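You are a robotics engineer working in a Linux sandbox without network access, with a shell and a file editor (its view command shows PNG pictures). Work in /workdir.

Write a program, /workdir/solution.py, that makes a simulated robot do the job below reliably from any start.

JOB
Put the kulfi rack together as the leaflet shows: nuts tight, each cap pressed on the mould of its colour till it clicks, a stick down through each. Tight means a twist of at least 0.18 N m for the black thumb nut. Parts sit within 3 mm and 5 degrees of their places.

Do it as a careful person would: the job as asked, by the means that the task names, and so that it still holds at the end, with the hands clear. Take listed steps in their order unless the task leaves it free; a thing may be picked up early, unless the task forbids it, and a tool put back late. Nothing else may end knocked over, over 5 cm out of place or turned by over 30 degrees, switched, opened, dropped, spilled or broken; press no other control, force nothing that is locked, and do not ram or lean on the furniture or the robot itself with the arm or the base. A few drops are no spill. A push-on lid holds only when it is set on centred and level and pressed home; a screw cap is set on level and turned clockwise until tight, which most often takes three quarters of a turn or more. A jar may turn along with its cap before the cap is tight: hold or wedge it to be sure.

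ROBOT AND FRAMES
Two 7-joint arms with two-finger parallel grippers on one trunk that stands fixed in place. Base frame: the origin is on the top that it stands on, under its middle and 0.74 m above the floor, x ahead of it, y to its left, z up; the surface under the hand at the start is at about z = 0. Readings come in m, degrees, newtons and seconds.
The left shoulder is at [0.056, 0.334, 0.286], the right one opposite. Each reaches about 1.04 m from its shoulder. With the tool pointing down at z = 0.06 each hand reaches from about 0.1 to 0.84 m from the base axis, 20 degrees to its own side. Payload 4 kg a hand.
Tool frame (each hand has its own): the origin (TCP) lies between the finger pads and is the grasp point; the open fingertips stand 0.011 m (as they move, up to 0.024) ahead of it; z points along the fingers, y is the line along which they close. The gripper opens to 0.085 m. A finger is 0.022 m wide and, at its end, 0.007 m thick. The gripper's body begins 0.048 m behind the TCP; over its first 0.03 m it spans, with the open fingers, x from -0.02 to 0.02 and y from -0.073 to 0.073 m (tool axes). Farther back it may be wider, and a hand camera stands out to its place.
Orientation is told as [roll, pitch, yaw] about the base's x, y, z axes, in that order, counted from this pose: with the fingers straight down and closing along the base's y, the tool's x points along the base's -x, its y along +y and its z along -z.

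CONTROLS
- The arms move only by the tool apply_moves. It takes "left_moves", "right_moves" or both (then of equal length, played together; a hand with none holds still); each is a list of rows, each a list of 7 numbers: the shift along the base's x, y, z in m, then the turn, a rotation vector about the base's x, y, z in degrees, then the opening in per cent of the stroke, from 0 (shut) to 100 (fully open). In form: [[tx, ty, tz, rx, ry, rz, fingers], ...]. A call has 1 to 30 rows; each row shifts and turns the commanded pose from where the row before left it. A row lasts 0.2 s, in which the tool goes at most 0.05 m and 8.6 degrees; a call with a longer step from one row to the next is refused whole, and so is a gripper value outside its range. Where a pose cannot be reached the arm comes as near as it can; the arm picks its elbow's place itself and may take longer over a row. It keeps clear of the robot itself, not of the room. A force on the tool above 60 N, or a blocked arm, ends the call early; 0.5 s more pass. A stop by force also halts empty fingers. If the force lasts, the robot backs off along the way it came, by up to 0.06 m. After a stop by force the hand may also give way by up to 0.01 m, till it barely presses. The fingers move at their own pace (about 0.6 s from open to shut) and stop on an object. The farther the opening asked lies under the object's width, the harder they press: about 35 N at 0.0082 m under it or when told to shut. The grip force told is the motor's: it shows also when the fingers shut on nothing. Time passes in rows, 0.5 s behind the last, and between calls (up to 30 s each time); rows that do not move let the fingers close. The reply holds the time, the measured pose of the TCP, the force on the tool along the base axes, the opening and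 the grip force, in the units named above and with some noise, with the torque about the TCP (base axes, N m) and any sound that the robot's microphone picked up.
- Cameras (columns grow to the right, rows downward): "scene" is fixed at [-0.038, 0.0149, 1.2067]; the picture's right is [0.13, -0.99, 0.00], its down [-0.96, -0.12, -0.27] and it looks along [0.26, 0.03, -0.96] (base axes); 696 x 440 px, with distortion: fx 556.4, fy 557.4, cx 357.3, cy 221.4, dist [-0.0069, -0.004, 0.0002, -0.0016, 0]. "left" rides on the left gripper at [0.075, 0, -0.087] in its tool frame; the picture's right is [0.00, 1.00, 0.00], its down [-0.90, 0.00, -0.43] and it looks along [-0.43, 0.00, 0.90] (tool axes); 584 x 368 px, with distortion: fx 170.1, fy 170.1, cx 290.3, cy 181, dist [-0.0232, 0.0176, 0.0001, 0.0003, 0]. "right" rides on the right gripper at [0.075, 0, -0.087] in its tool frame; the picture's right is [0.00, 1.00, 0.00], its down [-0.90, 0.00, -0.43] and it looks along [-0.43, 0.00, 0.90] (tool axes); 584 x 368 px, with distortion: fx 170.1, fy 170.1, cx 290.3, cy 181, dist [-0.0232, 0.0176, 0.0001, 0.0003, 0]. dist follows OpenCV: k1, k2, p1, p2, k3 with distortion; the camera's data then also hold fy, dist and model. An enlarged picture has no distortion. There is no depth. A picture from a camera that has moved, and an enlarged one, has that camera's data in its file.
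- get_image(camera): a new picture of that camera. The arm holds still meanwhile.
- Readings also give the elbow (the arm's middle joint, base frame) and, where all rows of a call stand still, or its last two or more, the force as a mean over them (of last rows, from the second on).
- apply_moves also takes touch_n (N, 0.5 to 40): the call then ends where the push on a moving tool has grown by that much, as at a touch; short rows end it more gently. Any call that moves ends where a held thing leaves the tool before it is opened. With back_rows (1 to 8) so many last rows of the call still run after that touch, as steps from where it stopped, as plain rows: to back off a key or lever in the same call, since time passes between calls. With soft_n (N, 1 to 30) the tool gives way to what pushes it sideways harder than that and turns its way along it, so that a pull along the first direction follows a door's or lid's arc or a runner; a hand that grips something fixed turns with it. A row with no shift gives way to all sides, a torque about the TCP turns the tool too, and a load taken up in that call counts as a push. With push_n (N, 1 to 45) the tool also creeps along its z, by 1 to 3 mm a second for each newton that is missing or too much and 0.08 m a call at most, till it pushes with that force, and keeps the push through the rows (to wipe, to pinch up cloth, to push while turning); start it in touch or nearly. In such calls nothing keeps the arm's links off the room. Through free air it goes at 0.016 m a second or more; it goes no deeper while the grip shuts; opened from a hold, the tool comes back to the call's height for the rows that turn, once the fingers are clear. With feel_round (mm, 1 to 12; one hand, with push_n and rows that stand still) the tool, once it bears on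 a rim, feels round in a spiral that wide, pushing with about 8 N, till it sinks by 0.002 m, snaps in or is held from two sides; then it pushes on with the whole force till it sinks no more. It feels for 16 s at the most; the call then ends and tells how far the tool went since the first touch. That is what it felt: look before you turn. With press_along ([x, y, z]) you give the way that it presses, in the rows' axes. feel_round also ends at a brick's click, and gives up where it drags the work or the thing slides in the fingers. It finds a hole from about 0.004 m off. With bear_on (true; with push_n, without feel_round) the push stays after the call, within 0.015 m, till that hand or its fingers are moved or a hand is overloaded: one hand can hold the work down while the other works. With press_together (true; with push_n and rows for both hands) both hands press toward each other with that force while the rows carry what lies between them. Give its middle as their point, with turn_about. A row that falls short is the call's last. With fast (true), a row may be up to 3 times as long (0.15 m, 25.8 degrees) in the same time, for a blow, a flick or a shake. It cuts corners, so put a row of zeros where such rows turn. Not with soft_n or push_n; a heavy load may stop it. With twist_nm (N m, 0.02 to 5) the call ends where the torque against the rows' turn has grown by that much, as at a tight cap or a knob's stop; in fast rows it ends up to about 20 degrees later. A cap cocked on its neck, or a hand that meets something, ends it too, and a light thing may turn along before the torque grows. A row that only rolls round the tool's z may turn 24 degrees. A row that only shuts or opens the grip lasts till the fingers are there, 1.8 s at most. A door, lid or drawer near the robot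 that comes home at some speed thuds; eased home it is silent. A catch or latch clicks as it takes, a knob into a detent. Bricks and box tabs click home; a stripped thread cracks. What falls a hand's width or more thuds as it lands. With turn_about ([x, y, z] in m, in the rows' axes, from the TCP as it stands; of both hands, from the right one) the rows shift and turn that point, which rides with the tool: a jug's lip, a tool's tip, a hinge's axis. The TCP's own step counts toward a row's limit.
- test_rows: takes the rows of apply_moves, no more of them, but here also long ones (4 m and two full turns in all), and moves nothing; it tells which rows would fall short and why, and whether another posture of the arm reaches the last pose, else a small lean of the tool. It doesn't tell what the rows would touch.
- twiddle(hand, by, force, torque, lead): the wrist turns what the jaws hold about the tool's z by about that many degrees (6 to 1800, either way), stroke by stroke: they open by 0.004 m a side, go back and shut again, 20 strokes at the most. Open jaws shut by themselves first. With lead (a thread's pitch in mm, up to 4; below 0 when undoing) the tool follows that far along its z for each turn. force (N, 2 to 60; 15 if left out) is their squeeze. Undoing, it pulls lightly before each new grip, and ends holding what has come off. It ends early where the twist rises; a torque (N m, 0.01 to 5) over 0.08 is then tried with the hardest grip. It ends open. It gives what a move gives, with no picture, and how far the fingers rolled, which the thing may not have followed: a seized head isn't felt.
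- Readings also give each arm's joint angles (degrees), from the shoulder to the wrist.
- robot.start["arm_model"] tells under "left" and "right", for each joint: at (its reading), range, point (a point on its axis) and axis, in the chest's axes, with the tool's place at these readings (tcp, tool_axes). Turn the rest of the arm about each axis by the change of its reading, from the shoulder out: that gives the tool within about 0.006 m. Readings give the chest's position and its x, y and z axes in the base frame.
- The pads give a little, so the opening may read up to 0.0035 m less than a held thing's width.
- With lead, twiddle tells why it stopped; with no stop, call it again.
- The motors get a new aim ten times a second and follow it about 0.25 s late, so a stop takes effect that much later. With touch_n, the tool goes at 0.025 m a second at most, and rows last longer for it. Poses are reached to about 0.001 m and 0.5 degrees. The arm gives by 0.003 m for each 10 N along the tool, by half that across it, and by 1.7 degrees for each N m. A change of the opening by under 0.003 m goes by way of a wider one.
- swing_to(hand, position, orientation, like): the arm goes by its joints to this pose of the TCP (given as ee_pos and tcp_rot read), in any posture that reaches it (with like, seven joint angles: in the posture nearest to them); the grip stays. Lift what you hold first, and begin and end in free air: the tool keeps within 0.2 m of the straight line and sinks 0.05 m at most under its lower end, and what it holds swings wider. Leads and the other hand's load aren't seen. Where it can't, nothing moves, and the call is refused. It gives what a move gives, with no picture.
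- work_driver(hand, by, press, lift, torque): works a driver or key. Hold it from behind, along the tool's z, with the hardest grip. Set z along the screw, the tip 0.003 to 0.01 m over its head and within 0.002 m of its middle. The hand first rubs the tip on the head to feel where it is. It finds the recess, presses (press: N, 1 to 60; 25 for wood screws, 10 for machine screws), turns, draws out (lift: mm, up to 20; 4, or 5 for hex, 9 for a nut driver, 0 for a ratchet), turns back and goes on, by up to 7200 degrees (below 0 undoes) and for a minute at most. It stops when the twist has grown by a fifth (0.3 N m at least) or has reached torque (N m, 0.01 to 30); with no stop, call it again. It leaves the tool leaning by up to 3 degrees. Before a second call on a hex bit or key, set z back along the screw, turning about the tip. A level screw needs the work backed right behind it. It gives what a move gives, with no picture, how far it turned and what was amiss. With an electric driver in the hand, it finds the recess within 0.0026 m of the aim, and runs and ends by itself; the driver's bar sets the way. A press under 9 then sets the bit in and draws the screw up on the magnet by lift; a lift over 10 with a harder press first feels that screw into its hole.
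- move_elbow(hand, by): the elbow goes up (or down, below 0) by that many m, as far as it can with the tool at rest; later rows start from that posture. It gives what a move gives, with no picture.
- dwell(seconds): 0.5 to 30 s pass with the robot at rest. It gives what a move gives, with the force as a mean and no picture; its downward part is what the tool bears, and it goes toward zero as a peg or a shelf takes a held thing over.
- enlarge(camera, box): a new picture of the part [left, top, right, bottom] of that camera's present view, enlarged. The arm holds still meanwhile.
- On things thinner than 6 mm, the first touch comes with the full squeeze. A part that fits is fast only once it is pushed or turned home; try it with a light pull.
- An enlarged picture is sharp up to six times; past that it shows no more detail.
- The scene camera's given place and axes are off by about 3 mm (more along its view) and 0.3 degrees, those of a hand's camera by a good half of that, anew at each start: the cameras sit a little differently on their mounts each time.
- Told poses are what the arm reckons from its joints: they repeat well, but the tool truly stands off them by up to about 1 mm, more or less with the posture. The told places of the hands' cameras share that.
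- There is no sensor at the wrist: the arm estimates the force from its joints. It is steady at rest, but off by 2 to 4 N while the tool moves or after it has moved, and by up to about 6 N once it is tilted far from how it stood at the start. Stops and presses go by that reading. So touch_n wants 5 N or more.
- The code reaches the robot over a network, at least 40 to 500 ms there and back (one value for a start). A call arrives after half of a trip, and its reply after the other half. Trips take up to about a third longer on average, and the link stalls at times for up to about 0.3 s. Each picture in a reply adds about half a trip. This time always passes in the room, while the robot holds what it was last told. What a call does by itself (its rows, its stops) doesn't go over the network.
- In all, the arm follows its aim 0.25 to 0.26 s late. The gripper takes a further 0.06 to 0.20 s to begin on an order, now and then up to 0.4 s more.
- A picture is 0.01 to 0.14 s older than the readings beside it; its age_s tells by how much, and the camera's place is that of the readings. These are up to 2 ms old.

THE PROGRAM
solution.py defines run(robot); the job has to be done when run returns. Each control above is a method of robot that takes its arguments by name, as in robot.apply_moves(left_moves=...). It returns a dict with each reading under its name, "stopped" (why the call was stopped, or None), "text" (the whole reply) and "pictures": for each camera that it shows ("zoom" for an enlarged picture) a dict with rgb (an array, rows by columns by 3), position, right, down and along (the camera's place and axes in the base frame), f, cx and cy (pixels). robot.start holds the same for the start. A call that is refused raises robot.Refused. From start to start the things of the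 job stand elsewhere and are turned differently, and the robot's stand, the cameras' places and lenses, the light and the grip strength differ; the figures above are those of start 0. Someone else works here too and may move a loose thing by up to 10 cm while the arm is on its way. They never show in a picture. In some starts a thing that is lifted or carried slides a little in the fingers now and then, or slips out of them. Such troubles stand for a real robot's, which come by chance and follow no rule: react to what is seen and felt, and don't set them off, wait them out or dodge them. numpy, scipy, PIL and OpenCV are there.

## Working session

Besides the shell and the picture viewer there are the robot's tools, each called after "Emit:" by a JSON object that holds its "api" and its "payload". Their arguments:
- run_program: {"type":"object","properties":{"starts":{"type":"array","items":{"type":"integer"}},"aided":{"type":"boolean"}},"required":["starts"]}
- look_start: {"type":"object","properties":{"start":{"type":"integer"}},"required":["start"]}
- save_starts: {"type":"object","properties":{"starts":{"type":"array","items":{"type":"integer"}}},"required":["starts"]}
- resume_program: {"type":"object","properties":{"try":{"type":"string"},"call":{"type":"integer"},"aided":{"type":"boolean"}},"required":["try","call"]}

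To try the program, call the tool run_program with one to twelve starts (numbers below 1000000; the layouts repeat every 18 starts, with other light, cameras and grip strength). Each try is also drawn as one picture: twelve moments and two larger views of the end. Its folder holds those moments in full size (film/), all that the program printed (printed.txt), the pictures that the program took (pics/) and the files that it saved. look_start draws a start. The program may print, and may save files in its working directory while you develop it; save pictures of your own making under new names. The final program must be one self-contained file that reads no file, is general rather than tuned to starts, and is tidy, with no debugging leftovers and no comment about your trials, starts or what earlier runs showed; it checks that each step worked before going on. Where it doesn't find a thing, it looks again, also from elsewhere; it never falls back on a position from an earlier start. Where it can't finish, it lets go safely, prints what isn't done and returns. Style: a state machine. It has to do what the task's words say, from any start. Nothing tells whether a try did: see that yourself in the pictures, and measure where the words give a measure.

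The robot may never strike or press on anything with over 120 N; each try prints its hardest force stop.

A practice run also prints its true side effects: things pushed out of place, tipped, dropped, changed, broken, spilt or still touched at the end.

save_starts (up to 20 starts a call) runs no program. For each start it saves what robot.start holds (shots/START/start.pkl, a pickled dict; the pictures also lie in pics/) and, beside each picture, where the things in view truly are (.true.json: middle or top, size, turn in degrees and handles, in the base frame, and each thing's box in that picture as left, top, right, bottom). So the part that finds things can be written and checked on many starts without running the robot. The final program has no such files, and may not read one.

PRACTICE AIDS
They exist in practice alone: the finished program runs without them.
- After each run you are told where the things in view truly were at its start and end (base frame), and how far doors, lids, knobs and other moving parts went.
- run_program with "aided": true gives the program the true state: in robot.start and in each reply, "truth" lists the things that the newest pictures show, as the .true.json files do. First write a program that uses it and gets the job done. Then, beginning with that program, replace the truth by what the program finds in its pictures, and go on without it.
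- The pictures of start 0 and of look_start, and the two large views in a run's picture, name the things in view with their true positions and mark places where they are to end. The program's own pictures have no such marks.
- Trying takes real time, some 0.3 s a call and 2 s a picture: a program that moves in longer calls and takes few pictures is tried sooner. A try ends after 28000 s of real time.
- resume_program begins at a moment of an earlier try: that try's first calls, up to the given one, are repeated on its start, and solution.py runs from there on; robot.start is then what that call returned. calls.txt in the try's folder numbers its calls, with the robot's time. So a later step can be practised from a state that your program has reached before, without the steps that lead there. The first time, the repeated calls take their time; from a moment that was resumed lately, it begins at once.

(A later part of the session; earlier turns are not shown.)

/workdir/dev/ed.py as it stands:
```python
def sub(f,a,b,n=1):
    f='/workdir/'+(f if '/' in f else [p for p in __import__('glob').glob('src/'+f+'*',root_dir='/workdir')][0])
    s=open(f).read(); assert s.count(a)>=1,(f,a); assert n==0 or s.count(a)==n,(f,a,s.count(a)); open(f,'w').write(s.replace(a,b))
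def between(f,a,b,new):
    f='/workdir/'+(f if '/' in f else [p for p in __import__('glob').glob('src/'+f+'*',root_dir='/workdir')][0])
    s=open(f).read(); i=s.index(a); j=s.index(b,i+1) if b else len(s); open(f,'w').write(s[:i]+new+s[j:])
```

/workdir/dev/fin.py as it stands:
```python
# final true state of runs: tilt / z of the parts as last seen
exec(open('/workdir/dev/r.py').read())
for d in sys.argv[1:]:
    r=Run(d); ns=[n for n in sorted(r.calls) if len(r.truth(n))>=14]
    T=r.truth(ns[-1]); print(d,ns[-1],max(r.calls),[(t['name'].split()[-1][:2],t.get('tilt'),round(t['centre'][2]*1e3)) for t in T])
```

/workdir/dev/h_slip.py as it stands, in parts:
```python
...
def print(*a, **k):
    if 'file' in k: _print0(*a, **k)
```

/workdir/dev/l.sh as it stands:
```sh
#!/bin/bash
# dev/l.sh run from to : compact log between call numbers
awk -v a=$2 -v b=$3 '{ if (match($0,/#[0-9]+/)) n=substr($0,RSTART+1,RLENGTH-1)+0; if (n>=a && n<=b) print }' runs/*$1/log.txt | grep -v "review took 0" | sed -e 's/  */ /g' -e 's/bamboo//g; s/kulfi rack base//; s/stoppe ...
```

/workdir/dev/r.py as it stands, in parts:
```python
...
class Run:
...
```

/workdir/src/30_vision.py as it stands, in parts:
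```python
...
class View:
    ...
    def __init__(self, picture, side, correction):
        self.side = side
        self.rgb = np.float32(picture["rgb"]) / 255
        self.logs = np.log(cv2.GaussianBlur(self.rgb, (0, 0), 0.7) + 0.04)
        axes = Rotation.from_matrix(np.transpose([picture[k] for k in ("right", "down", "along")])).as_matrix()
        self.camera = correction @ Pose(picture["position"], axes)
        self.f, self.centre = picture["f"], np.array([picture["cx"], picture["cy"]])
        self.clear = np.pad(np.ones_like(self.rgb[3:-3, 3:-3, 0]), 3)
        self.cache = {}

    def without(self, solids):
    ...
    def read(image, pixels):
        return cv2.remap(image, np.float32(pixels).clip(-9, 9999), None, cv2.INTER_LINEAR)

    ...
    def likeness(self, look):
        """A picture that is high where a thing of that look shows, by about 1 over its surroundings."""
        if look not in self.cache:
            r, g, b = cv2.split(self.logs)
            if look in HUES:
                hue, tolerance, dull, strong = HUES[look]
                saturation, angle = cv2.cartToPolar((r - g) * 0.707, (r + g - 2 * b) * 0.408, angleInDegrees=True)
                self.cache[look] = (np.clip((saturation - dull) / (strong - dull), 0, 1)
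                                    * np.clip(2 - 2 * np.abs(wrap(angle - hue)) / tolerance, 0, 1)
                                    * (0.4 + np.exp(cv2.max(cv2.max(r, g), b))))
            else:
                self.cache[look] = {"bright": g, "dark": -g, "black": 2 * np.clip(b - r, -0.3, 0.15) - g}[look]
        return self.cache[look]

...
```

Emit:
{"api": "run_program", "payload": {"starts": [36,37,38,39,40,41,42,43,44,45,46,47], "aided": false}}

```text
start 36: the simulator could not run this start; take another

start 37: the simulator could not run this start; take another

start 38: the simulator could not run this start; take another

start 39: the program ran to its end; ended at 1189 s after 540 calls; force stops 0; side effects: none; picture: runs/034_start39/film.png
truly, at the start (base frame, m): kulfi rack base middle [0.328, 0.217, 0.031], turned -77.0 degrees; holed guide middle [0.225, -0.1, 0.022], turned -90.0 degrees; pink kulfi mould middle [0.12, 0.431, 0.035], turned -75.0 degrees; bamboo stick middle [0.299, 0.01, 0.069], turned -90.0 degrees; green kulfi mould middle [0.453, 0.534, 0.035], turned 56.0 degrees; bamboo stick middle [0.299, -0.03, 0.069], turned -90.0 degrees; orange kulfi mould middle [0.162, 0.242, 0.035], turned -113.0 degrees; bamboo stick middle [0.3, -0.07, 0.069], turned -90.0 degrees; blue kulfi mould middle [0.207, 0.53, 0.039], turned -84.0 degrees; bamboo stick middle [0.299, -0.11, 0.069], turned -90.0 degrees; black thumb nut middle [0.452, -0.095, 0.009], turned 18.0 degrees; black thumb nut middle [0.426, -0.246, 0.009], turned -161.0 degrees; pink mould cap middle [0.443, 0.739, 0.012], turned 147.0 degrees; green mould cap middle [0.196, 0.35, 0.012], turned -15.0 degrees; orange mould cap middle [0.325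, 0.488, 0.016], turned -122.0 degrees; blue mould cap middle [0.072, 0.636, 0.012], turned 127.0 degrees
truly, at the end (base frame, m): kulfi rack base middle [0.328, 0.218, 0.031], turned -78.0 degrees; holed guide middle [0.328, 0.218, 0.051], turned -78.0 degrees; pink kulfi mould middle [0.309, 0.303, 0.043], turned -65.0 degrees; bamboo stick middle [0.309, 0.303, 0.077], turned -42.0 degrees; green kulfi mould middle [0.322, 0.246, 0.043], turned 110.0 degrees; bamboo stick middle [0.322, 0.246, 0.077], turned -55.0 degrees; orange kulfi mould middle [0.333, 0.189, 0.043], turned -42.0 degrees; bamboo stick middle [0.334, 0.19, 0.077], turned -67.0 degrees; blue kulfi mould middle [0.345, 0.133, 0.043], turned -179.0 degrees; bamboo stick middle [0.347, 0.132, 0.077], turned -69.0 degrees; black thumb nut middle [0.302, 0.34, 0.062], turned 115.0 degrees; black thumb nut middle [0.355, 0.096, 0.062], turned -107.0 degrees; pink mould cap middle [0.309, 0.303, 0.082], turned 111.0 degrees; green mould cap middle [0.322, 0.246, 0.082], turned -17.0 degrees; orange mould cap middle [0.334, 0.189, 0.082], turned -171.0 degrees; blue mould cap middle [0.346, 0.133, 0.082], turned 13.0 degrees
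The kulfi rack is put together.
t 1188.7 calls 540 cpu 126

start 40: the program ran to its end; ended at 1255 s after 630 calls; force stops 0; side effects: none; picture: runs/034_start40/film.png
truly, at the start (base frame, m): kulfi rack base middle [0.149, -0.125, 0.031], turned -91.0 degrees; holed guide middle [0.231, -0.441, 0.022], turned -92.0 degrees; pink kulfi mould middle [0.172, 0.168, 0.035], turned 34.0 degrees; bamboo stick middle [0.31, -0.334, 0.069], turned -92.0 degrees; green kulfi mould middle [0.252, 0.166, 0.039], turned 105.0 degrees; bamboo stick middle [0.308, -0.374, 0.069], turned -92.0 degrees; orange kulfi mould middle [0.444, 0.18, 0.035], turned -33.0 degrees; bamboo stick middle [0.31, -0.415, 0.069], turned -92.0 degrees; blue kulfi mould middle [0.239, 0.245, 0.039], turned -17.0 degrees; bamboo stick middle [0.305, -0.454, 0.069], turned -92.0 degrees; black thumb nut middle [0.326, -0.555, 0.013], turned -58.0 degrees; black thumb nut middle [0.304, -0.643, 0.009], turned -140.0 degrees; pink mould cap middle [0.417, 0.321, 0.012], turned 77.0 degrees; green mould cap middle [0.321, -0.144, 0.012], turned 155.0 degrees; orange mould cap middle [0.233, 0.402, 0.012], turned 37.0 degrees; blue mould cap middle [0.248, 0.005, 0.012], turned -7.0 degrees
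truly, at the end (base frame, m): kulfi rack base middle [0.148, -0.126, 0.031], turned -91.0 degrees; holed guide middle [0.147, -0.126, 0.051], turned 89.0 degrees; bamboo stick middle [0.149, -0.04, 0.077], turned -64.0 degrees; bamboo stick middle [0.148, -0.097, 0.077], turned -87.0 degrees; orange kulfi mould middle [0.146, -0.156, 0.043], turned -83.0 degrees; bamboo stick middle [0.147, -0.156, 0.077], turned -53.0 degrees; blue kulfi mould middle [0.146, -0.213, 0.043], turned 58.0 degrees; bamboo stick middle [0.146, -0.213, 0.077], turned -59.0 degrees; black thumb nut middle [0.15, -0.002, 0.062], turned 100.0 degrees; black thumb nut middle [0.145, -0.251, 0.062], turned -34.0 degrees; pink mould cap middle [0.149, -0.04, 0.082], turned 12.0 degrees; green mould cap middle [0.147, -0.097, 0.082], turned 179.0 degrees; orange mould cap middle [0.146, -0.156, 0.082], turned 40.0 degrees; blue mould cap middle [0.146, -0.213, 0.082], turned -11.0 degrees; folded yellow t-shirt middle [0.134, -0.859, 0.03], turned -89.0 degrees; folded yellow t-shirt middle [0.137, -0.855, 0.01], turned -91.0 degrees
The kulfi rack is put together.
t 1254.8 calls 630 cpu 142

start 41: the simulator could not run this start; take another

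start 42: the program ran to its end; ended at 1254 s after 629 calls; force stops 0; side effects: none; picture: runs/034_start42/film.png
truly, at the start (base frame, m): kulfi rack base middle [0.276, -0.076, 0.031], turned -87.0 degrees; holed guide middle [0.173, -0.391, 0.022], turned -93.0 degrees; pink kulfi mould middle [-0.002, 0.185, 0.035], turned -106.0 degrees; bamboo stick middle [0.252, -0.284, 0.069], turned -93.0 degrees; green kulfi mould middle [0.218, 0.113, 0.039], turned 86.0 degrees; bamboo stick middle [0.25, -0.324, 0.069], turned -93.0 degrees; orange kulfi mould middle [0.216, 0.293, 0.039], turned 155.0 degrees; bamboo stick middle [0.252, -0.365, 0.069], turned -93.0 degrees; blue kulfi mould middle [0.178, -0.136, 0.035], turned -99.0 degrees; bamboo stick middle [0.247, -0.404, 0.069], turned -93.0 degrees; black thumb nut middle [0.314, -0.387, 0.013], turned -62.0 degrees; black thumb nut middle [0.299, -0.323, 0.013], turned -80.0 degrees; pink mould cap middle [0.292, 0.453, 0.012], turned 61.0 degrees; green mould cap middle [0.368, 0.238, 0.012], turned -88.0 degrees; orange mould cap middle [0.092, 0.075, 0.012], turned -13.0 degrees; blue mould cap middle [0.185, 0.209, 0.016], turned 37.0 degrees
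truly, at the end (base frame, m): kulfi rack base middle [0.273, -0.075, 0.031], turned -87.0 degrees; holed guide middle [0.273, -0.076, 0.051], turned -87.0 degrees; pink kulfi mould middle [0.267, 0.012, 0.043], turned -38.0 degrees; bamboo stick middle [0.267, 0.012, 0.077], turned -99.0 degrees; green kulfi mould middle [0.271, -0.046, 0.043], turned 78.0 degrees; bamboo stick middle [0.272, -0.047, 0.077], turned -76.0 degrees; orange kulfi mould middle [0.274, -0.105, 0.043], turned 129.0 degrees; bamboo stick middle [0.274, -0.105, 0.077], turned -87.0 degrees; bamboo stick middle [0.277, -0.162, 0.077], turned -54.0 degrees; black thumb nut middle [0.28, -0.2, 0.062], turned 11.0 degrees; black thumb nut middle [0.265, 0.049, 0.062], turned -135.0 degrees; pink mould cap middle [0.267, 0.012, 0.082], turned -7.0 degrees; green mould cap middle [0.271, -0.046, 0.082], turned -123.0 degrees; orange mould cap middle [0.274, -0.105, 0.082], turned -51.0 degrees; blue mould cap middle [0.278, -0.162, 0.082], turned 7.0 degrees; folded yellow t-shirt middle [0.084, -0.809, 0.03], turned -89.0 degrees
[214s #71] set_down: the spot on the table is not free
The kulfi rack is put together.
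t 1254.1 calls 629 cpu 165

start 43: the simulator could not run this start; take another

start 44: the program ran to its end; ended at 1104 s after 569 calls; force stops 0; side effects: none; picture: runs/034_start44/film.png
truly, at the start (base frame, m): kulfi rack base middle [0.359, -0.12, 0.031], turned -91.0 degrees; holed guide middle [0.272, -0.46, 0.022], turned -87.0 degrees; pink kulfi mould middle [0.456, 0.274, 0.035], turned 119.0 degrees; bamboo stick middle [0.341, -0.346, 0.069], turned -87.0 degrees; green kulfi mould middle [0.413, 0.086, 0.039], turned 31.0 degrees; bamboo stick middle [0.345, -0.386, 0.069], turned -87.0 degrees; orange kulfi mould middle [0.241, -0.107, 0.035], turned 67.0 degrees; bamboo stick middle [0.348, -0.427, 0.069], turned -87.0 degrees; blue kulfi mould middle [0.47, 0.19, 0.035], turned -15.0 degrees; bamboo stick middle [0.35, -0.467, 0.069], turned -87.0 degrees; black thumb nut middle [0.572, -0.523, 0.009], turned -95.0 degrees; black thumb nut middle [0.422, -0.522, 0.013], turned -154.0 degrees; pink mould cap middle [0.292, 0.22, 0.016], turned -90.0 degrees; green mould cap middle [0.295, 0.129, 0.016], turned 113.0 degrees; orange mould cap middle [0.196, 0.38, 0.012], turned 169.0 degrees; blue mould cap middle [0.107, 0.216, 0.012], turned 38.0 degrees
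truly, at the end (base frame, m): kulfi rack base middle [0.36, -0.117, 0.031], turned -92.0 degrees; holed guide middle [0.36, -0.117, 0.051], turned -92.0 degrees; pink kulfi mould middle [0.363, -0.03, 0.043], turned 86.0 degrees; bamboo stick middle [0.363, -0.031, 0.077], turned -91.0 degrees; green kulfi mould middle [0.361, -0.088, 0.043], turned 20.0 degrees; bamboo stick middle [0.362, -0.087, 0.077], turned -109.0 degrees; orange kulfi mould middle [0.358, -0.146, 0.043], turned 66.0 degrees; bamboo stick middle [0.358, -0.147, 0.077], turned -102.0 degrees; blue kulfi mould middle [0.357, -0.204, 0.043], turned -57.0 degrees; bamboo stick middle [0.358, -0.204, 0.077], turned 159.0 degrees; black thumb nut middle [0.356, -0.241, 0.062], turned 2.0 degrees; black thumb nut middle [0.364, 0.008, 0.062], turned -58.0 degrees; pink mould cap middle [0.363, -0.03, 0.082], turned -104.0 degrees; green mould cap middle [0.361, -0.088, 0.082], turned 90.0 degrees; orange mould cap middle [0.358, -0.146, 0.082], turned 130.0 degrees; blue mould cap middle [0.357, -0.204, 0.082], turned 71.0 degrees
[934s #500] carry: the stick for the blue cap is not in the fingers
The kulfi rack is put together.
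t 1103.7 calls 569 cpu 195

start 45: the program ran to its end; ended at 1148 s after 581 calls; force stops 0; side effects: none; picture: runs/034_start45/film.png
truly, at the start (base frame, m): kulfi rack base middle [0.35, -0.041, 0.031], turned -89.0 degrees; holed guide middle [0.275, -0.35, 0.022], turned -90.0 degrees; pink kulfi mould middle [0.283, 0.504, 0.035], turned -7.0 degrees; bamboo stick middle [0.349, -0.24, 0.069], turned -90.0 degrees; bamboo stick middle [0.349, -0.28, 0.069], turned -90.0 degrees; orange kulfi mould middle [0.163, 0.172, 0.035], turned -33.0 degrees; bamboo stick middle [0.353, -0.321, 0.069], turned -90.0 degrees; blue kulfi mould middle [0.419, 0.339, 0.039], turned -108.0 degrees; bamboo stick middle [0.349, -0.36, 0.069], turned -90.0 degrees; black thumb nut middle [0.489, -0.353, 0.009], turned -132.0 degrees; black thumb nut middle [0.421, -0.251, 0.013], turned -7.0 degrees; pink mould cap middle [0.238, 0.067, 0.012], turned 48.0 degrees; green mould cap middle [0.124, 0.247, 0.012], turned -89.0 degrees; orange mould cap middle [0.277, 0.186, 0.016], turned -173.0 degrees; blue mould cap middle [0.197, -0.076, 0.012], turned 46.0 degrees; leaflet middle [0.596, -0.094, 0.133], turned -93.0 degrees
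truly, at the end (base frame, m): kulfi rack base middle [0.348, -0.044, 0.031], turned -90.0 degrees; holed guide middle [0.348, -0.044, 0.051], turned -90.0 degrees; pink kulfi mould middle [0.348, 0.043, 0.043], turned -89.0 degrees; bamboo stick middle [0.349, 0.044, 0.077], turned -83.0 degrees; green kulfi mould middle [0.348, -0.014, 0.043], turned 42.0 degrees; bamboo stick middle [0.348, -0.015, 0.077], turned -99.0 degrees; bamboo stick middle [0.349, -0.072, 0.077], turned -90.0 degrees; blue kulfi mould middle [0.349, -0.131, 0.043], turned -164.0 degrees; bamboo stick middle [0.349, -0.131, 0.077], turned -68.0 degrees; black thumb nut middle [0.348, -0.169, 0.062], turned -22.0 degrees; black thumb nut middle [0.347, 0.081, 0.062], turned 64.0 degrees; pink mould cap middle [0.348, 0.043, 0.082], turned 49.0 degrees; green mould cap middle [0.348, -0.014, 0.082], turned -14.0 degrees; orange mould cap middle [0.348, -0.072, 0.082], turned 173.0 degrees; blue mould cap middle [0.349, -0.131, 0.082], turned 30.0 degrees; folded yellow t-shirt middle [0.184, -0.759, 0.03], turned -89.0 degrees
[558s #242] reach: the pink mould is not where it was expected
The kulfi rack is put together.
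t 1148.2 calls 581 cpu 171

start 46: the simulator could not run this start; take another

start 47: the program ran to its end; ended at 1308 s after 641 calls; force stops 0; side effects: none; picture: runs/034_start47/film.png
truly, at the start (base frame, m): kulfi rack base middle [0.284, -0.136, 0.031], turned -93.0 degrees; holed guide middle [0.182, -0.453, 0.022], turned -89.0 degrees; pink kulfi mould middle [0.104, -0.114, 0.035], turned -114.0 degrees; bamboo stick middle [0.255, -0.342, 0.069], turned -89.0 degrees; green kulfi mould middle [0.358, 0.167, 0.035], turned -5.0 degrees; bamboo stick middle [0.255, -0.381, 0.069], turned -89.0 degrees; orange kulfi mould middle [0.04, 0.143, 0.035], turned -122.0 degrees; bamboo stick middle [0.259, -0.423, 0.069], turned -89.0 degrees; blue kulfi mould middle [0.382, 0.311, 0.035], turned -135.0 degrees; bamboo stick middle [0.256, -0.462, 0.069], turned -89.0 degrees; black thumb nut middle [0.304, -0.368, 0.013], turned 112.0 degrees; black thumb nut middle [0.032, -0.402, 0.009], turned -169.0 degrees; pink mould cap middle [0.183, 0.182, 0.016], turned 92.0 degrees; green mould cap middle [0.164, 0.401, 0.012], turned -92.0 degrees; orange mould cap middle [0.192, 0.29, 0.016], turned -90.0 degrees; blue mould cap middle [0.216, 0.103, 0.016], turned 31.0 degrees
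truly, at the end (base frame, m): kulfi rack base middle [0.283, -0.133, 0.031], turned -93.0 degrees; holed guide middle [0.283, -0.133, 0.051], turned 87.0 degrees; pink kulfi mould middle [0.287, -0.046, 0.043], turned -96.0 degrees; bamboo stick middle [0.287, -0.046, 0.077], turned -84.0 degrees; green kulfi mould middle [0.284, -0.104, 0.043], turned -41.0 degrees; bamboo stick middle [0.284, -0.104, 0.077], turned -65.0 degrees; bamboo stick middle [0.281, -0.162, 0.077], turned -95.0 degrees; blue kulfi mould middle [0.278, -0.219, 0.043], turned 171.0 degrees; bamboo stick middle [0.278, -0.22, 0.077], turned -59.0 degrees; black thumb nut middle [0.29, -0.008, 0.062], turned -159.0 degrees; black thumb nut middle [0.277, -0.258, 0.062], turned 53.0 degrees; pink mould cap middle [0.287, -0.046, 0.082], turned 81.0 degrees; green mould cap middle [0.284, -0.104, 0.082], turned -99.0 degrees; orange mould cap middle [0.281, -0.162, 0.082], turned -119.0 degrees; blue mould cap middle [0.278, -0.219, 0.082], turned 15.0 degrees; folded yellow t-shirt middle [0.084, -0.859, 0.03], turned -89.0 degrees
The kulfi rack is put together.
t 1307.7 calls 641 cpu 191
```

```bash
cd /workdir; ls -d runs/034*; for s in 36 37 38 41 43 46; do ls -la runs/034_start$s 2>/dev/null | head; done; ls -la runs/034_start39; du -sh runs; df -h /workdir | tail -1; for d in runs/0[23]*; do echo -n "${d#runs/} "; done | sed 's/_start/:/g'
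```

```text
runs/034_start36
runs/034_start37
runs/034_start38
runs/034_start39
runs/034_start40
runs/034_start41
runs/034_start42
runs/034_start43
runs/034_start44
runs/034_start45
runs/034_start46
runs/034_start47
total 176
drwxr-xr-x  4 agent agent  4096 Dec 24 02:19 .
drwxr-xr-x 84 agent agent  4096 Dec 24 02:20 ..
drwxr-xr-x  2 agent agent  4096 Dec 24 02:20 .link
-rw-r--r--  1 agent agent   486 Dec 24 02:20 log.txt
drwxr-xr-x  2 agent agent  4096 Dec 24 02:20 pics
-rw-r--r--  1 agent agent     0 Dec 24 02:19 printed.txt
-rw-r--r--  1 agent agent 56827 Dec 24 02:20 rec.pkl
-rw-r--r--  1 agent agent 99488 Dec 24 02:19 solution.py
total 176
drwxr-xr-x  4 agent agent  4096 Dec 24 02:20 .
drwxr-xr-x 84 agent agent  4096 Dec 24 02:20 ..
drwxr-xr-x  2 agent agent  4096 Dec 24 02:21 .link
-rw-r--r--  1 agent agent   476 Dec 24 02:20 log.txt
drwxr-xr-x  2 agent agent  4096 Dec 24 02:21 pics
-rw-r--r--  1 agent agent     0 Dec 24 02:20 printed.txt
-rw-r--r--  1 agent agent 56886 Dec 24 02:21 rec.pkl
-rw-r--r--  1 agent agent 99488 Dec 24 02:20 solution.py
total 176
drwxr-xr-x  4 agent agent  4096 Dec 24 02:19 .
drwxr-xr-x 84 agent agent  4096 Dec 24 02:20 ..
drwxr-xr-x  2 agent agent  4096 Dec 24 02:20 .link
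-rw-r--r--  1 agent agent   695 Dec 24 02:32 log.txt
drwxr-xr-x  2 agent agent  4096 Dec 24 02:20 pics
-rw-r--r--  1 agent agent     0 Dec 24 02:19 printed.txt
-rw-r--r--  1 agent agent 56786 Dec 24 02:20 rec.pkl
-rw-r--r--  1 agent agent 99488 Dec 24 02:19 solution.py
total 176
drwxr-xr-x  4 agent agent  4096 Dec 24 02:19 .
drwxr-xr-x 84 agent agent  4096 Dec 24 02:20 ..
drwxr-xr-x  2 agent agent  4096 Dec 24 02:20 .link
-rw-r--r--  1 agent agent  1112 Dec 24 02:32 log.txt
drwxr-xr-x  2 agent agent  4096 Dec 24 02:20 pics
-rw-r--r--  1 agent agent     0 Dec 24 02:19 printed.txt
-rw-r--r--  1 agent agent 56787 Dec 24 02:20 rec.pkl
-rw-r--r--  1 agent agent 99488 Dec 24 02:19 solution.py
total 176
drwxr-xr-x  4 agent agent  4096 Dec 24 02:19 .
drwxr-xr-x 84 agent agent  4096 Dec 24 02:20 ..
drwxr-xr-x  2 agent agent  4096 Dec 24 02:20 .link
-rw-r--r--  1 agent agent   484 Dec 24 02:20 log.txt
drwxr-xr-x  2 agent agent  4096 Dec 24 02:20 pics
-rw-r--r--  1 agent agent     0 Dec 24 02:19 printed.txt
-rw-r--r--  1 agent agent 56802 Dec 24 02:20 rec.pkl
-rw-r--r--  1 agent agent 99488 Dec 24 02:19 solution.py
total 176
drwxr-xr-x  4 agent agent  4096 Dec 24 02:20 .
drwxr-xr-x 84 agent agent  4096 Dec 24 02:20 ..
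drwxr-xr-x  2 agent agent  4096 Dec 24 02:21 .link
-rw-r--r--  1 agent agent   488 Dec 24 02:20 log.txt
drwxr-xr-x  2 agent agent  4096 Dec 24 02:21 pics
-rw-r--r--  1 agent agent     0 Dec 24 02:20 printed.txt
-rw-r--r--  1 agent agent 56700 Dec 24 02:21 rec.pkl
-rw-r--r--  1 agent agent 99488 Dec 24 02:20 solution.py
total 3012
drwxr-xr-x  4 agent agent    4096 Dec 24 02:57 .
drwxr-xr-x 84 agent agent    4096 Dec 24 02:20 ..
-rw-r--r--  1 agent agent   12310 Jan  1  1970 calls.txt
drwxr-xr-x  2 agent agent    4096 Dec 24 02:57 film
-rw-r--r--  1 agent agent 1538129 Jan  1  1970 film.png
-rw-r--r--  1 agent agent   44655 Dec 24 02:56 log.txt
drwxr-xr-x  2 agent agent   12288 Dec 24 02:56 pics
-rw-r--r--  1 agent agent      59 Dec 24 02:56 printed.txt
-rw-r--r--  1 agent agent 1342516 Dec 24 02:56 rec.pkl
-rw-r--r--  1 agent agent   99488 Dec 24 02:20 solution.py
3.5G	runs
/dev/vda        252G  5.1G   77G   7% /
020:8 021:8 022:8 023:1 023:10 023:13 023:2 023:3 023:7 024:4 025:4 026:6 027:11 028:0 028:11 028:15 028:16 028:4 028:5 028:6 028:9 029:1 029:11 029:12 029:17 029:4 029:6 031:18 031:19 031:20 031:25 031:26 031:28 031:31 031:32 032:21 032:22 032:23 032:24 032:27 032:29 032:33 032:34 033:21 033:22 033:23 033:30 033:34 033:35 034:36 034:37 034:38 034:39 034:40 034:41 034:42 034:43 034:44 034:45 034:46 034:47 
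```

View /workdir/runs/034_start44/film.png

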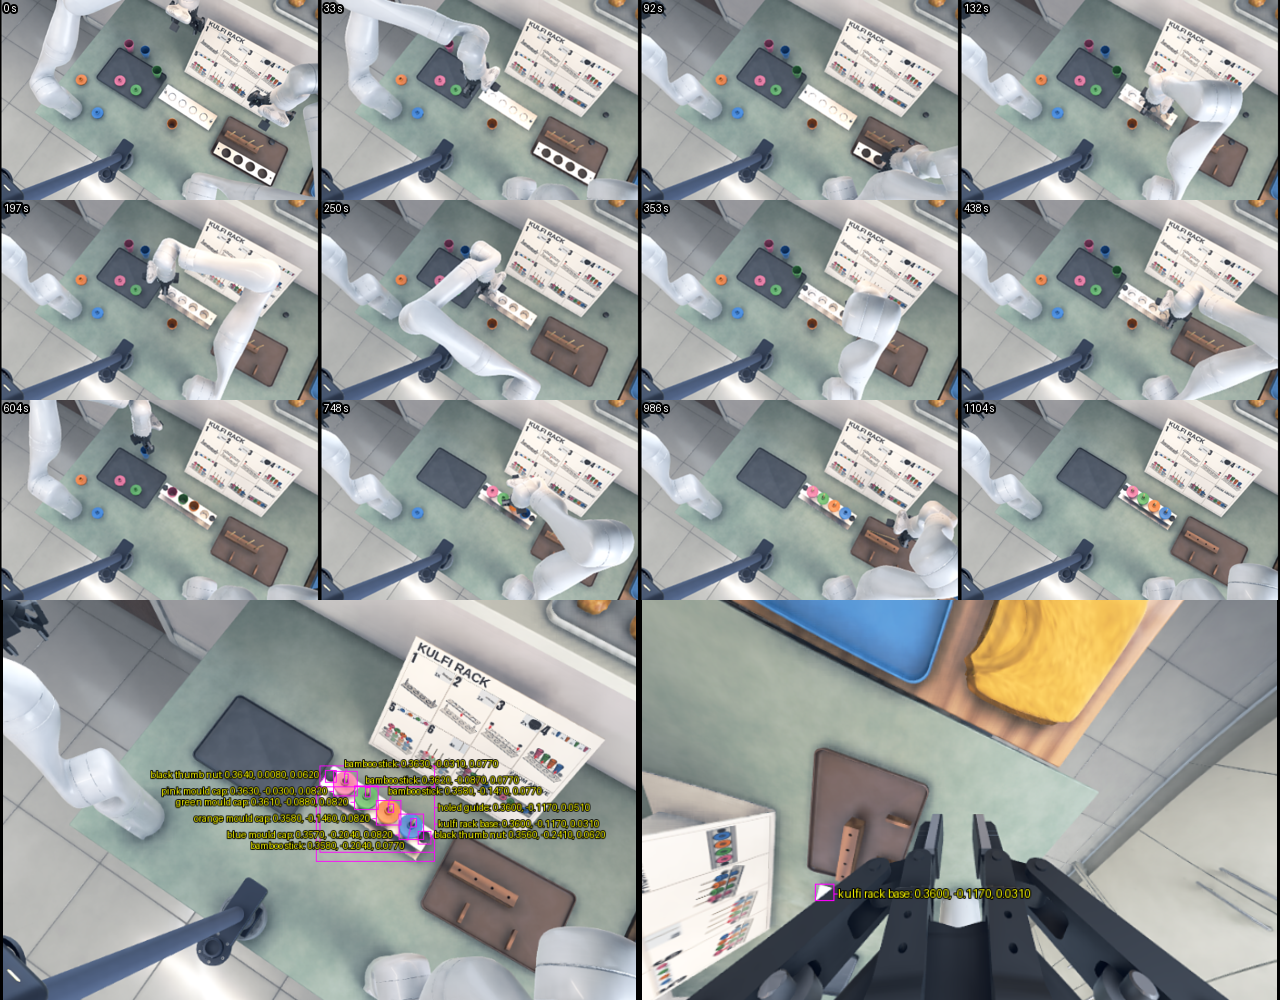

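```bash
cd /workdir && for s in 36 38 41; do echo "== $s"; cut -c1-200 runs/034_start$s/log.txt; ls runs/034_start$s/pics; done; head -20 runs/034_start39/calls.txt; cat > dev/t20.py <<'E'
exec(open('/workdir/dev/r.py').read())
for d in sorted(glob.glob('/workdir/runs/0[23]*')):
    if not os.path.exists(d+'/film.png') and os.path.exists(d+'/rec.pkl'):
        R=Run(d.split('/')[-1]); n=max(R.calls); print(d[-11:],n,R.calls[n][0])
R=Run('034_start39')
for n in range(1,8): print(n,R.calls[n][0],R.calls[n][1].get('box'))
E
python dev/t20.py
```

```text
== 36
[0s #0] PREPARE guide
    #2 swing_to  -> [219.9 679.3 229.8] yaw -114.8 tilt 179.8 F [-0.5, -1.2, 2.0] w 0.0853 g 0.0 q3 2.4 heard None stop 
      #4 fit pads dark (6, 6, 6) s 0.48 n 322 d [-1.3 -1.6  1.1] [-1.3 -1.6  1.1] yaw 0.0 tilt 0.0 
    #6 swing_to  -> [ 219.3 -680.1  229.6] yaw 114.8 tilt 179.8 F [0.0, 0.7, 0.5] w 0.0853 g 0.0 q3 2.9 heard None stop 
      #8 fit pads dark (6, 6, 6) s 0.41 n 322 d [-0.8 -1.4 -3.1] [-0.8 -1.4 -3.1] yaw 0.0 tilt 0.0 
[21s #8] SURVEY guide
000_left.json
000_left.png
000_right.json
000_right.png
000_scene.json
000_scene.png
004_zoom.json
004_zoom.png
005_zoom.json
005_zoom.png
009_zoom.json
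009_zoom.png
010_zoom.json
010_zoom.png
014_zoom.json
014_zoom.png
016_zoom.json
016_zoom.png
018_zoom.json
018_zoom.png
021_zoom.json
021_zoom.png
028_zoom.json
028_zoom.png
030_zoom.json
030_zoom.png
033_zoom.json
033_zoom.png
035_zoom.json
035_zoom.png
== 38
[0s #0] PREPARE guide
    #2 swing_to  -> [ 219.9 -679.7  229.6] yaw 114.7 tilt 179.9 F [1.5, -0.4, 0.5] w 0.0851 g 0.0 q3 -0.6 heard None stop 
      #4 fit pads dark (6, 6, 6) s 0.47 n 322 d [-0.1 -2.5  0.9] [-0.1 -2.5  0.9] yaw -0.0 tilt 0.0 
    #6 swing_to  -> [220.6 680.2 229.9] yaw -114.7 tilt 179.8 F [-0.5, 0.9, 1.2] w 0.0851 g 0.0 q3 3.9 heard None stop 
      #8 fit pads dark (6, 6, 6) s 0.52 n 322 d [0.4 0.6 2.9] [0.4 0.6 2.9] yaw 0.0 tilt 0.0 
[20s #8] SURVEY guide
    review LEAFLET bright [537.7 -89.3   0.4] yaw -84.9 tilt 0.0 s 0.65
    review BASE bright [304.4 -83.7   0. ] yaw -93.1 tilt 0.0 s 0.66
    review GUIDE bright [ 216.9 -398.6   20.1] yaw 85.2 tilt 0.0 s 0.86
000_left.json
000_left.png
000_right.json
000_right.png
000_scene.json
000_scene.png
004_zoom.json
004_zoom.png
005_zoom.json
005_zoom.png
009_zoom.json
009_zoom.png
010_zoom.json
010_zoom.png
014_zoom.json
014_zoom.png
016_zoom.json
016_zoom.png
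018_zoom.json
018_zoom.png
021_zoom.json
021_zoom.png
028_zoom.json
028_zoom.png
030_zoom.json
030_zoom.png
032_zoom.json
032_zoom.png
035_zoom.json
035_zoom.png
== 41
[0s #0] PREPARE guide
    #2 swing_to  -> [ 221.1 -680.2  229.8] yaw 114.5 tilt 179.9 F [-0.9, 0.5, -1.2] w 0.0851 g 0.1 q3 1.0 heard None stop 
      #4 fit pads dark (6, 6, 6) s 0.46 n 322 d [ 1.  -1.6 -1.1] [ 1.  -1.6 -1.1] yaw 0.0 tilt 0.0 
    #6 swing_to  -> [219.8 680.5 229.9] yaw -114.8 tilt 180.0 F [0.8, 0.3, 2.2] w 0.0851 g 0.1 q3 2.0 heard None stop 
      #8 fit pads dark (6, 6, 6) s 0.51 n 322 d [ 2.4 -0.3  0.6] [ 2.4 -0.3  0.6] yaw 0.0 tilt 0.0 
[21s #8] SURVEY guide
    review LEAFLET bright [605.  -66.4  -0. ] yaw -96.2 tilt 0.0 s 0.73
    review BASE bright [312.3  79.3   0.1] yaw 179.8 tilt 0.0 s 0.70
    review GUIDE bright [ 273.3 -357.1   19.5] yaw 94.2 tilt 0.0 s 0.91
    review BLACK_TRAY dark [338.4 285.7   0.4] yaw 90.7 tilt 0.0 s 0.65
    review BROWN_TRAY dark [ 336.9 -351.3    0.1] yaw -85.3 tilt 0.0 s 0.70
    review CAP pink [337.8 385.8   4. ] yaw -0.0 tilt 0.0 s 0.63
    review MOULD pink [495.5 238.   -0. ] yaw 0.0 tilt 0.0 s 0.62
    review CAP green [166.1 356.7  -0. ] yaw -0.0 tilt 0.0 s 0.71
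    review MOULD green [126.2 195.3   0. ] yaw -0.0 tilt 0.0 s 0.47
000_left.json
000_left.png
000_right.json
000_right.png
000_scene.json
000_scene.png
004_zoom.json
004_zoom.png
005_zoom.json
005_zoom.png
009_zoom.json
009_zoom.png
010_zoom.json
010_zoom.png
014_zoom.json
014_zoom.png
016_zoom.json
016_zoom.png
019_zoom.json
019_zoom.png
021_zoom.json
021_zoom.png
028_zoom.json
028_zoom.png
030_zoom.json
030_zoom.png
033_zoom.json
033_zoom.png
035_zoom.json
035_zoom.png
1 1.7 s apply_moves
2 8.4 s swing_to
3 8.8 s enlarge
4 9.6 s enlarge
5 12.4 s apply_moves
6 20.2 s swing_to
7 20.6 s enlarge
8 21.3 s enlarge
9 26.0 s apply_moves
10 27.7 s apply_moves
11 28.1 s enlarge
12 30.3 s apply_moves
13 30.8 s enlarge
14 33.3 s apply_moves
15 33.8 s enlarge
16 36.1 s apply_moves
17 36.7 s enlarge
18 41.1 s apply_moves
19 44.7 s apply_moves
20 48.9 s apply_moves
032_start27 30 apply_moves
034_start36 30 apply_moves
034_start37 30 apply_moves
034_start38 30 apply_moves
034_start41 30 apply_moves
034_start43 30 apply_moves
034_start46 30 apply_moves
1 apply_moves None
2 swing_to None
3 enlarge [189.59982662296636, 194.52528665387166, 251.59982662296636, 256.52528665387166]
4 enlarge [329.00017337703366, 194.52528665387172, 391.00017337703366, 256.5252866538717]
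5 apply_moves None
6 swing_to None
7 enlarge [189.59982662296636, 194.52528665387166, 251.59982662296636, 256.52528665387166]
```

```bash
cd /workdir && cat > /tmp/e.py <<'E'
exec(open('/workdir/dev/ed.py').read())
sub('30','''        self.cache = {}
''','''        self.cache = {}  # for one look at a time, to spare memory
''')
sub('30','''        if look not in self.cache:
''','''        if look not in self.cache:
            self.cache.clear()
''')
E
python /tmp/e.py; OMP_NUM_THREADS=1 python dev/t25.py; dev/l.sh 034_start42 62 84 200; dev/l.sh 034_start44 496 569 170 | grep -v "fit "; python dev/fin.py 034_start39 034_start40
```

```text
imports 80
views 137 [(372, 584, 3), (372, 584, 3)]
review 248 20 19
['black']
[5726.54 4140.25   45.89]
[189s #62] GRASP guide
[193s #64] CARRY guide
[204s #67] SET_DOWN guide
 #68 fit GUIDE bright (4, 2.5, 1) s 0.36 n 354 d [-0.3 -0.6 -0.3] [480.4 339.2 103.9] yaw 89.9 tilt 0.1 
 #68 fit GUIDE bright (12, 2.5, 14) s 0.38 n 354 d [-0.3 -1.3 -0.1] [480.4 338.5 104. ] yaw 90.0 tilt 0.1 
 #69  {'touch_n': 12} -> [480.5 311.6 31.6] yaw 90.0 tilt 144.8 F [0.0, -0.1, -1.3] w 0.056 g 21.9 q3 -24.5  stop 
 #70  {'touch_n': 7} -> [480.7 312.2 22.4] yaw 90.0 tilt 144.8 F [-0.2, -0.3, 0.6] w 0.056 g 21.1 q3 -24.4  stop STOP
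 #71  {'touch_n': 7} -> [480.8 312.1 22.3] yaw 90.1 tilt 144.7 F [-0.1, 0.5, 0.3] w 0.056 g 21.5 q3 -24.7  stop STOP
 !! SETBACK the spot on the table is not free {'left': [-63.9, 15.1, 2.2, 103.8, -0.7, 61.2, 1.1], 'right': [36.9, 67.1, -24.7, 63.3, -6.5, 26.8, -126.8]}
[214s #71] RECOVER guide
 #73 fit GUIDE bright (4, 2.5, 1) s 0.38 n 354 d [-0. 0.1 0.4] [479.9 339.7 103.9] yaw 90.0 tilt 0.1 
 #73 fit GUIDE bright (12, 2.5, 14) s 0.18 n 279 d [-0. 0.3 7.9] [480. 339.5 111.5] yaw 90.0 tilt 13.5 
[215s #74] REDIRECT guide
 #75  {'touch_n': 7} -> [480.1 312.2 27.4] yaw 90.1 tilt 145.1 F [0.9, 1.3, 0.2] w 0.056 g 21.6 q3 -24.0  stop 
 #76  {'touch_n': 7} -> [480.8 312.3 22.5] yaw 90.1 tilt 144.9 F [0.5, 0.1, 1.0] w 0.056 g 21.7 q3 -24.2  stop STOP
[226s #76] RELEASE guide
[228s #78] SURVEY guide
 review took 4.1
 #497  {'touch_n': 7} -> [ 349.2 -464.9 118.3] yaw 166.7 tilt 179.9 F [-0.4, 0.9, 2.7] w 0.0208 g 0.0 q3 -5.1  stop 
[931s #498] GRASP stick for the blue cap
[934s #500] CARRY stick for the blue cap
 !! SETBACK the stick for the blue cap is not in the fingers {'left': [-56.1, 14.9, 11.8, 104.0, -3.3, 61.6, 3.8], 'right': [-30.0, 8.2, -5.6, 116.4, 1.2, 55.2, 10.4]}
[934s #500] RECOVER stick for the blue cap
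 review STICK  [ 365.4 -329.1 6.2] yaw -76.7 tilt 89.8 s 0.80
 review took 5.3
[936s #503] CHOOSE stick for the blue cap
[936s #503] INSPECT stick for the blue cap
 #511 examine 4v lead [ 380. -392. 6.] 16s mid [ 379. -392. 8.] tilt 91 
[952s #511] CHOOSE stick for the blue cap
 plan 51.7s right cost 11.0 w 0.005 pick [ 392.2 -445.3 29.5] yaw -76.5 tilt 179.3 place [480. 155. 25.5] yaw 90.0 tilt 180.0 spot [480. 35. 2.4] yaw 90.0 tilt 90.0
[952s #511] REACH stick for the blue cap
 #515  {'touch_n': 12} -> [ 394.4 -442.8 65. ] yaw -76.6 tilt 179.5 F [-0.6, -1.1, 2.6] w 0.0212 g 0.2 q3 -12.1  stop 
 #518  {'touch_n': 7} -> [ 394.1 -444.5 29.8] yaw -76.1 tilt 179.9 F [0.2, 0.0, 2.5] w 0.0216 g 0.0 q3 -10.2  stop 
 #520  {'touch_n': 7} -> [ 393.9 -444.2 27.6] yaw -76.1 tilt 180.0 F [-1.0, 0.3, 7.5] w 0.0216 g 0.4 q3 -10.0  stop 
[998s #520] GRASP stick for the blue cap
[1001s #522] CARRY stick for the blue cap
[1009s #524] SET_DOWN stick for the blue cap
 #526  {'touch_n': 12} -> [480.3 153.9 37. ] yaw 90.2 tilt 179.9 F [-0.2, -0.2, 2.3] w 0.0048 g 25.3 q3 21.4  stop 
 #527  {'touch_n': 7} -> [480.9 154.1 23.8] yaw 90.2 tilt 179.6 F [1.5, -1.8, 6.5] w 0.0048 g 24.7 q3 21.1  stop 
[1017s #527] RELEASE stick for the blue cap
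[1020s #529] CHOOSE stick for the blue cap
[1020s #529] INSPECT stick for the blue cap
 #538 examine 4v lead [481. 99. 4.] 14s mid [483. 100. 2.] tilt 90 
[1033s #538] CHOOSE stick for the blue cap
 plan 1.2s right cost 13.7 w 0.005 pick [483.5 53.7 25.4] yaw -89.9 tilt 145.1 place [ 365.5 -213.3 123.3] yaw 130.9 tilt 125.2 spot None
[1033s #538] REACH stick for the blue cap
 #542  {'touch_n': 12} -> [482.9 55.2 80.6] yaw -90.0 tilt 145.2 F [-0.4, -0.1, 2.4] w 0.0208 g 0.0 q3 -37.9  stop 
 #545  {'touch_n': 7} -> [483.3 54.1 26.2] yaw -89.5 tilt 145.4 F [-0.7, 0.2, 3.8] w 0.0208 g 0.0 q3 -37.0  stop 
 #549  {'touch_n': 7} -> [483.5 53.9 25.5] yaw -89.6 tilt 145.4 F [1.4, -0.6, 4.5] w 0.0208 g 0.1 q3 -37.1  stop STOP
[1069s #549] GRASP stick for the blue cap
[1072s #551] CARRY stick for the blue cap
[1078s #553] AIM stick for the blue cap
 #557  {'touch_n': 12} -> [ 372.6 -222.4 246.7] yaw 130.9 tilt 125.1 F [0.5, 0.7, 4.3] w 0.0048 g 24.4 q3 -5.4  stop 
[1083s #558] INSERT stick for the blue cap
 #563  {'touch_n': 7} -> [ 372.8 -223.3 130.5] yaw 130.6 tilt 125.1 F [1.3, 0.1, 3.0] w 0.0048 g 24.8 q3 -4.6  stop 
 #564  {'touch_n': 7} -> [ 372.9 -223.2 122.1] yaw 130.6 tilt 124.9 F [0.2, 0.9, 7.4] w 0.0048 g 25.3 q3 -4.6  stop 
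[1095s #564] RELEASE stick for the blue cap
[1098s #566] VERIFY stick for the blue cap
[1098s #568] CHOOSE 
[1098s #568] FINISH Traceback (most recent call last):
  File "/workdir/dev/fin.py", line 5, in <module>
    T=r.truth(ns[-1]); print(d,ns[-1],max(r.calls),[(t['name'].split()[-1][:2],t.get('tilt'),round(t['centre'][2]*1e3)) for t in T])
              ~~^^^^
IndexError: list index out of range
```

```bash
cd /workdir && dev/l.sh 034_start42 30 140 200 | grep -E "plan|SETBACK|REACH|SURVEY|VERIFY"; for s in 39 40 42 44 45 47; do echo $s $(grep -c "plan" runs/034_start$s/log.txt) $(grep "plan" runs/034_start$s/log.txt | awk '{print $3 == "None" ? "None" : substr($3,1,1) $5 ($NF=="None" ? "" : "*")}'); done; dev/l.sh 034_start45 236 275 150 | grep -vE "touch_n"
```

```text
 plan 3.3s right cost 12.2 w 0.056 pick [ 168.5 -417.8 36.6] yaw 87.2 tilt 145.0 place [480. 311.7 21.7] yaw 90.0 tilt 145.0 spot [480. 340. 0.] yaw 90.0 tilt 0.0
[145s #48] REACH guide
 !! SETBACK the spot on the table is not free {'left': [-63.9, 15.1, 2.2, 103.8, -0.7, 61.2, 1.1], 'right': [36.9, 67.1, -24.7, 63.3, -6.5, 26.8, -126.8]}
[228s #78] SURVEY guide
 plan 2.1s left cost 9.8 w 0.056 pick [480.5 334.4 22.5] yaw 90.1 tilt 144.9 place [274.7 -81.6 65.8] yaw 93.4 tilt 145.0 spot None
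[280s #103] REACH guide
[328s #130] VERIFY guide
 plan 9.9s left cost 6.0 w 0.025500000000000002 pick [ 300.4 -319.1 37. ] yaw -155.8 tilt 165.0 place [161. -43.8 33. ] yaw 105.0 tilt 165.0 spot [160. -40. 0.] yaw -0.0 tilt 0.0
[328s #131] REACH first nut
39 15 r6.8 l3.3 l2.7 l7.2 l2.2 r2.6 l1.7 l1.1 r3.9 l0.3 l0.7 l0.4 l0.4 l0.3 l0.5
40 16 r10.1 r1.3 r0.5* l11.7 r0.2 l1.1 l0.4 l4.4 l0.4 r0.5 l4.4 l0.8 r1.3 r1.3 r2.6 r4.4
42 17 r12.2* l9.8 l6.0* r0.9 r3.1 r5.5 r0.1 r1.6 l0.5 l1.5 l0.2 r0.2 r0.8 l1.6 l3.0 r2.7 r2.7
44 17 r4.6 r1.2 r1.6 l0.2 l0.4 r0.1 l1.4 r1.1 r0.4 r4.2 r1.4 r0.6 r0.7 r0.8 r0.4 r11.0* r13.7
45 16 l5.7 r1.2 r4.5 l0.5 l2.5 l6.7 r0.4 l0.8 l0.1 r3.8 r0.8 r0.2 r0.5 r0.6 r0.5 r0.4
47 18 r9.8 r5.0* r0.8 r0.7* r10.6* l2.3 l0.2 l0.2 r2.7 l1.3 r0.5 l7.4 r1.5 r0.8 r3.1 r3.3 r1.9 r1.2
 #240 fit MOULD pink (8, 8, 1) s 0.63 n 328 d [-1.2 0.1 0.4] [283.1 504.2 0.4] yaw -0.0 tilt 0.0 
 #240 fit MOULD pink (10, 10, 10) s 0.66 n 327 d [-1.1 0.2 1. ] [283.1 504.3 1. ] yaw 0.2 tilt 0.2 
 #242 fit MOULD pink (8, 8, 1) s 0.02 n 333 d [ 0.2 0.3 -0. ] [283.3 504.5 0.4] yaw -0.0 tilt 0.0 
 #242 fit MOULD pink (10, 10, 10) s 0.02 n 333 d [ 0. 0.4 -0.2] [283.2 504.7 0.2] yaw 0.0 tilt 0.2 
 !! SETBACK the pink mould is not where it was expected {'left': [-24.0, 17.4, 17.0, 132.7, -9.2, 31.2, 19.8], 'right': [-46.2, 15.8, 24.9, 104.3, -7.
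[558s #242] RECOVER pink mould
 review MOULD pink [367.3 519.3 0.1] yaw 0.0 tilt 0.0 s 0.75
 review took 3.9
[561s #245] CHOOSE pink mould
[561s #245] INSPECT pink mould
 #253 examine 4v lead [367. 519. 35.] 16s mid [367. 520. 35.] tilt 0 
[575s #253] CHOOSE pink mould
 plan 1.9s left cost 2.5 w 0.0455 pick [367.1 520. 76.1] yaw -179.1 tilt 180.0 place [345.8 41.3 84.5] yaw 99.1 tilt 179.9 spot None
[575s #253] REACH pink mould
 #256 fit MOULD pink (8, 8, 1) s 0.68 n 319 d [ 0.1 -1.2 0.3] [367.2 518.8 0.5] yaw -0.2 tilt 0.0 
 #256 fit MOULD pink (10, 10, 10) s 0.69 n 319 d [ 0.2 -1.1 0.8] [367.1 519. 1. ] yaw -0.2 tilt 0.2 
 #258 fit MOULD pink (8, 8, 1) s 0.68 n 323 d [0.3 0.1 0. ] [367.4 518.9 0.5] yaw -0.2 tilt 0.0 
 #258 fit MOULD pink (10, 10, 10) s 0.69 n 325 d [0.2 0.2 0.1] [367.3 519.1 0.6] yaw -0.5 tilt 0.2 
[609s #263] GRASP pink mould
[613s #265] CARRY pink mould
[617s #266] AIM pink mould
 #267 fit MOULD pink (4, 2.5, 1) s 0.64 n 266 d [-0.1 0.6 0.2] [345.8 43.1 99.3] yaw 99.4 tilt 0.2 
 #267 fit MOULD pink (12, 2.5, 14) s 0.65 n 265 d [-0. 0.6 0.3] [345.9 43.1 99.4] yaw 99.4 tilt 0.2 
 #268 fit RACK bright (8, 8, 3) s 0.58 n 547 d [ 3.1 2.4 -0.4] [349.2 -43.3 0.2] yaw -89.8 tilt 0.1 
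 #270 fit MOULD pink (4, 2.5, 1) s 0.65 n 266 d [ 0.1 -0. -0.4] [349.3 42.5 71.8] yaw 99.4 tilt 0.3 
 #270 fit MOULD pink (12, 2.5, 14) s 0.66 n 267 d [ 0.1 0.2 -0.6] [349.3 42.7 71.6] yaw 99.4 tilt 0.3 
 #271 fit RACK bright (8, 8, 3) s 0.57 n 500 d [ 0. -0.1 -0.1] [349.3 -43.4 0.2] yaw -89.8 tilt 0.1 
[621s #271] INSERT pink mould
```

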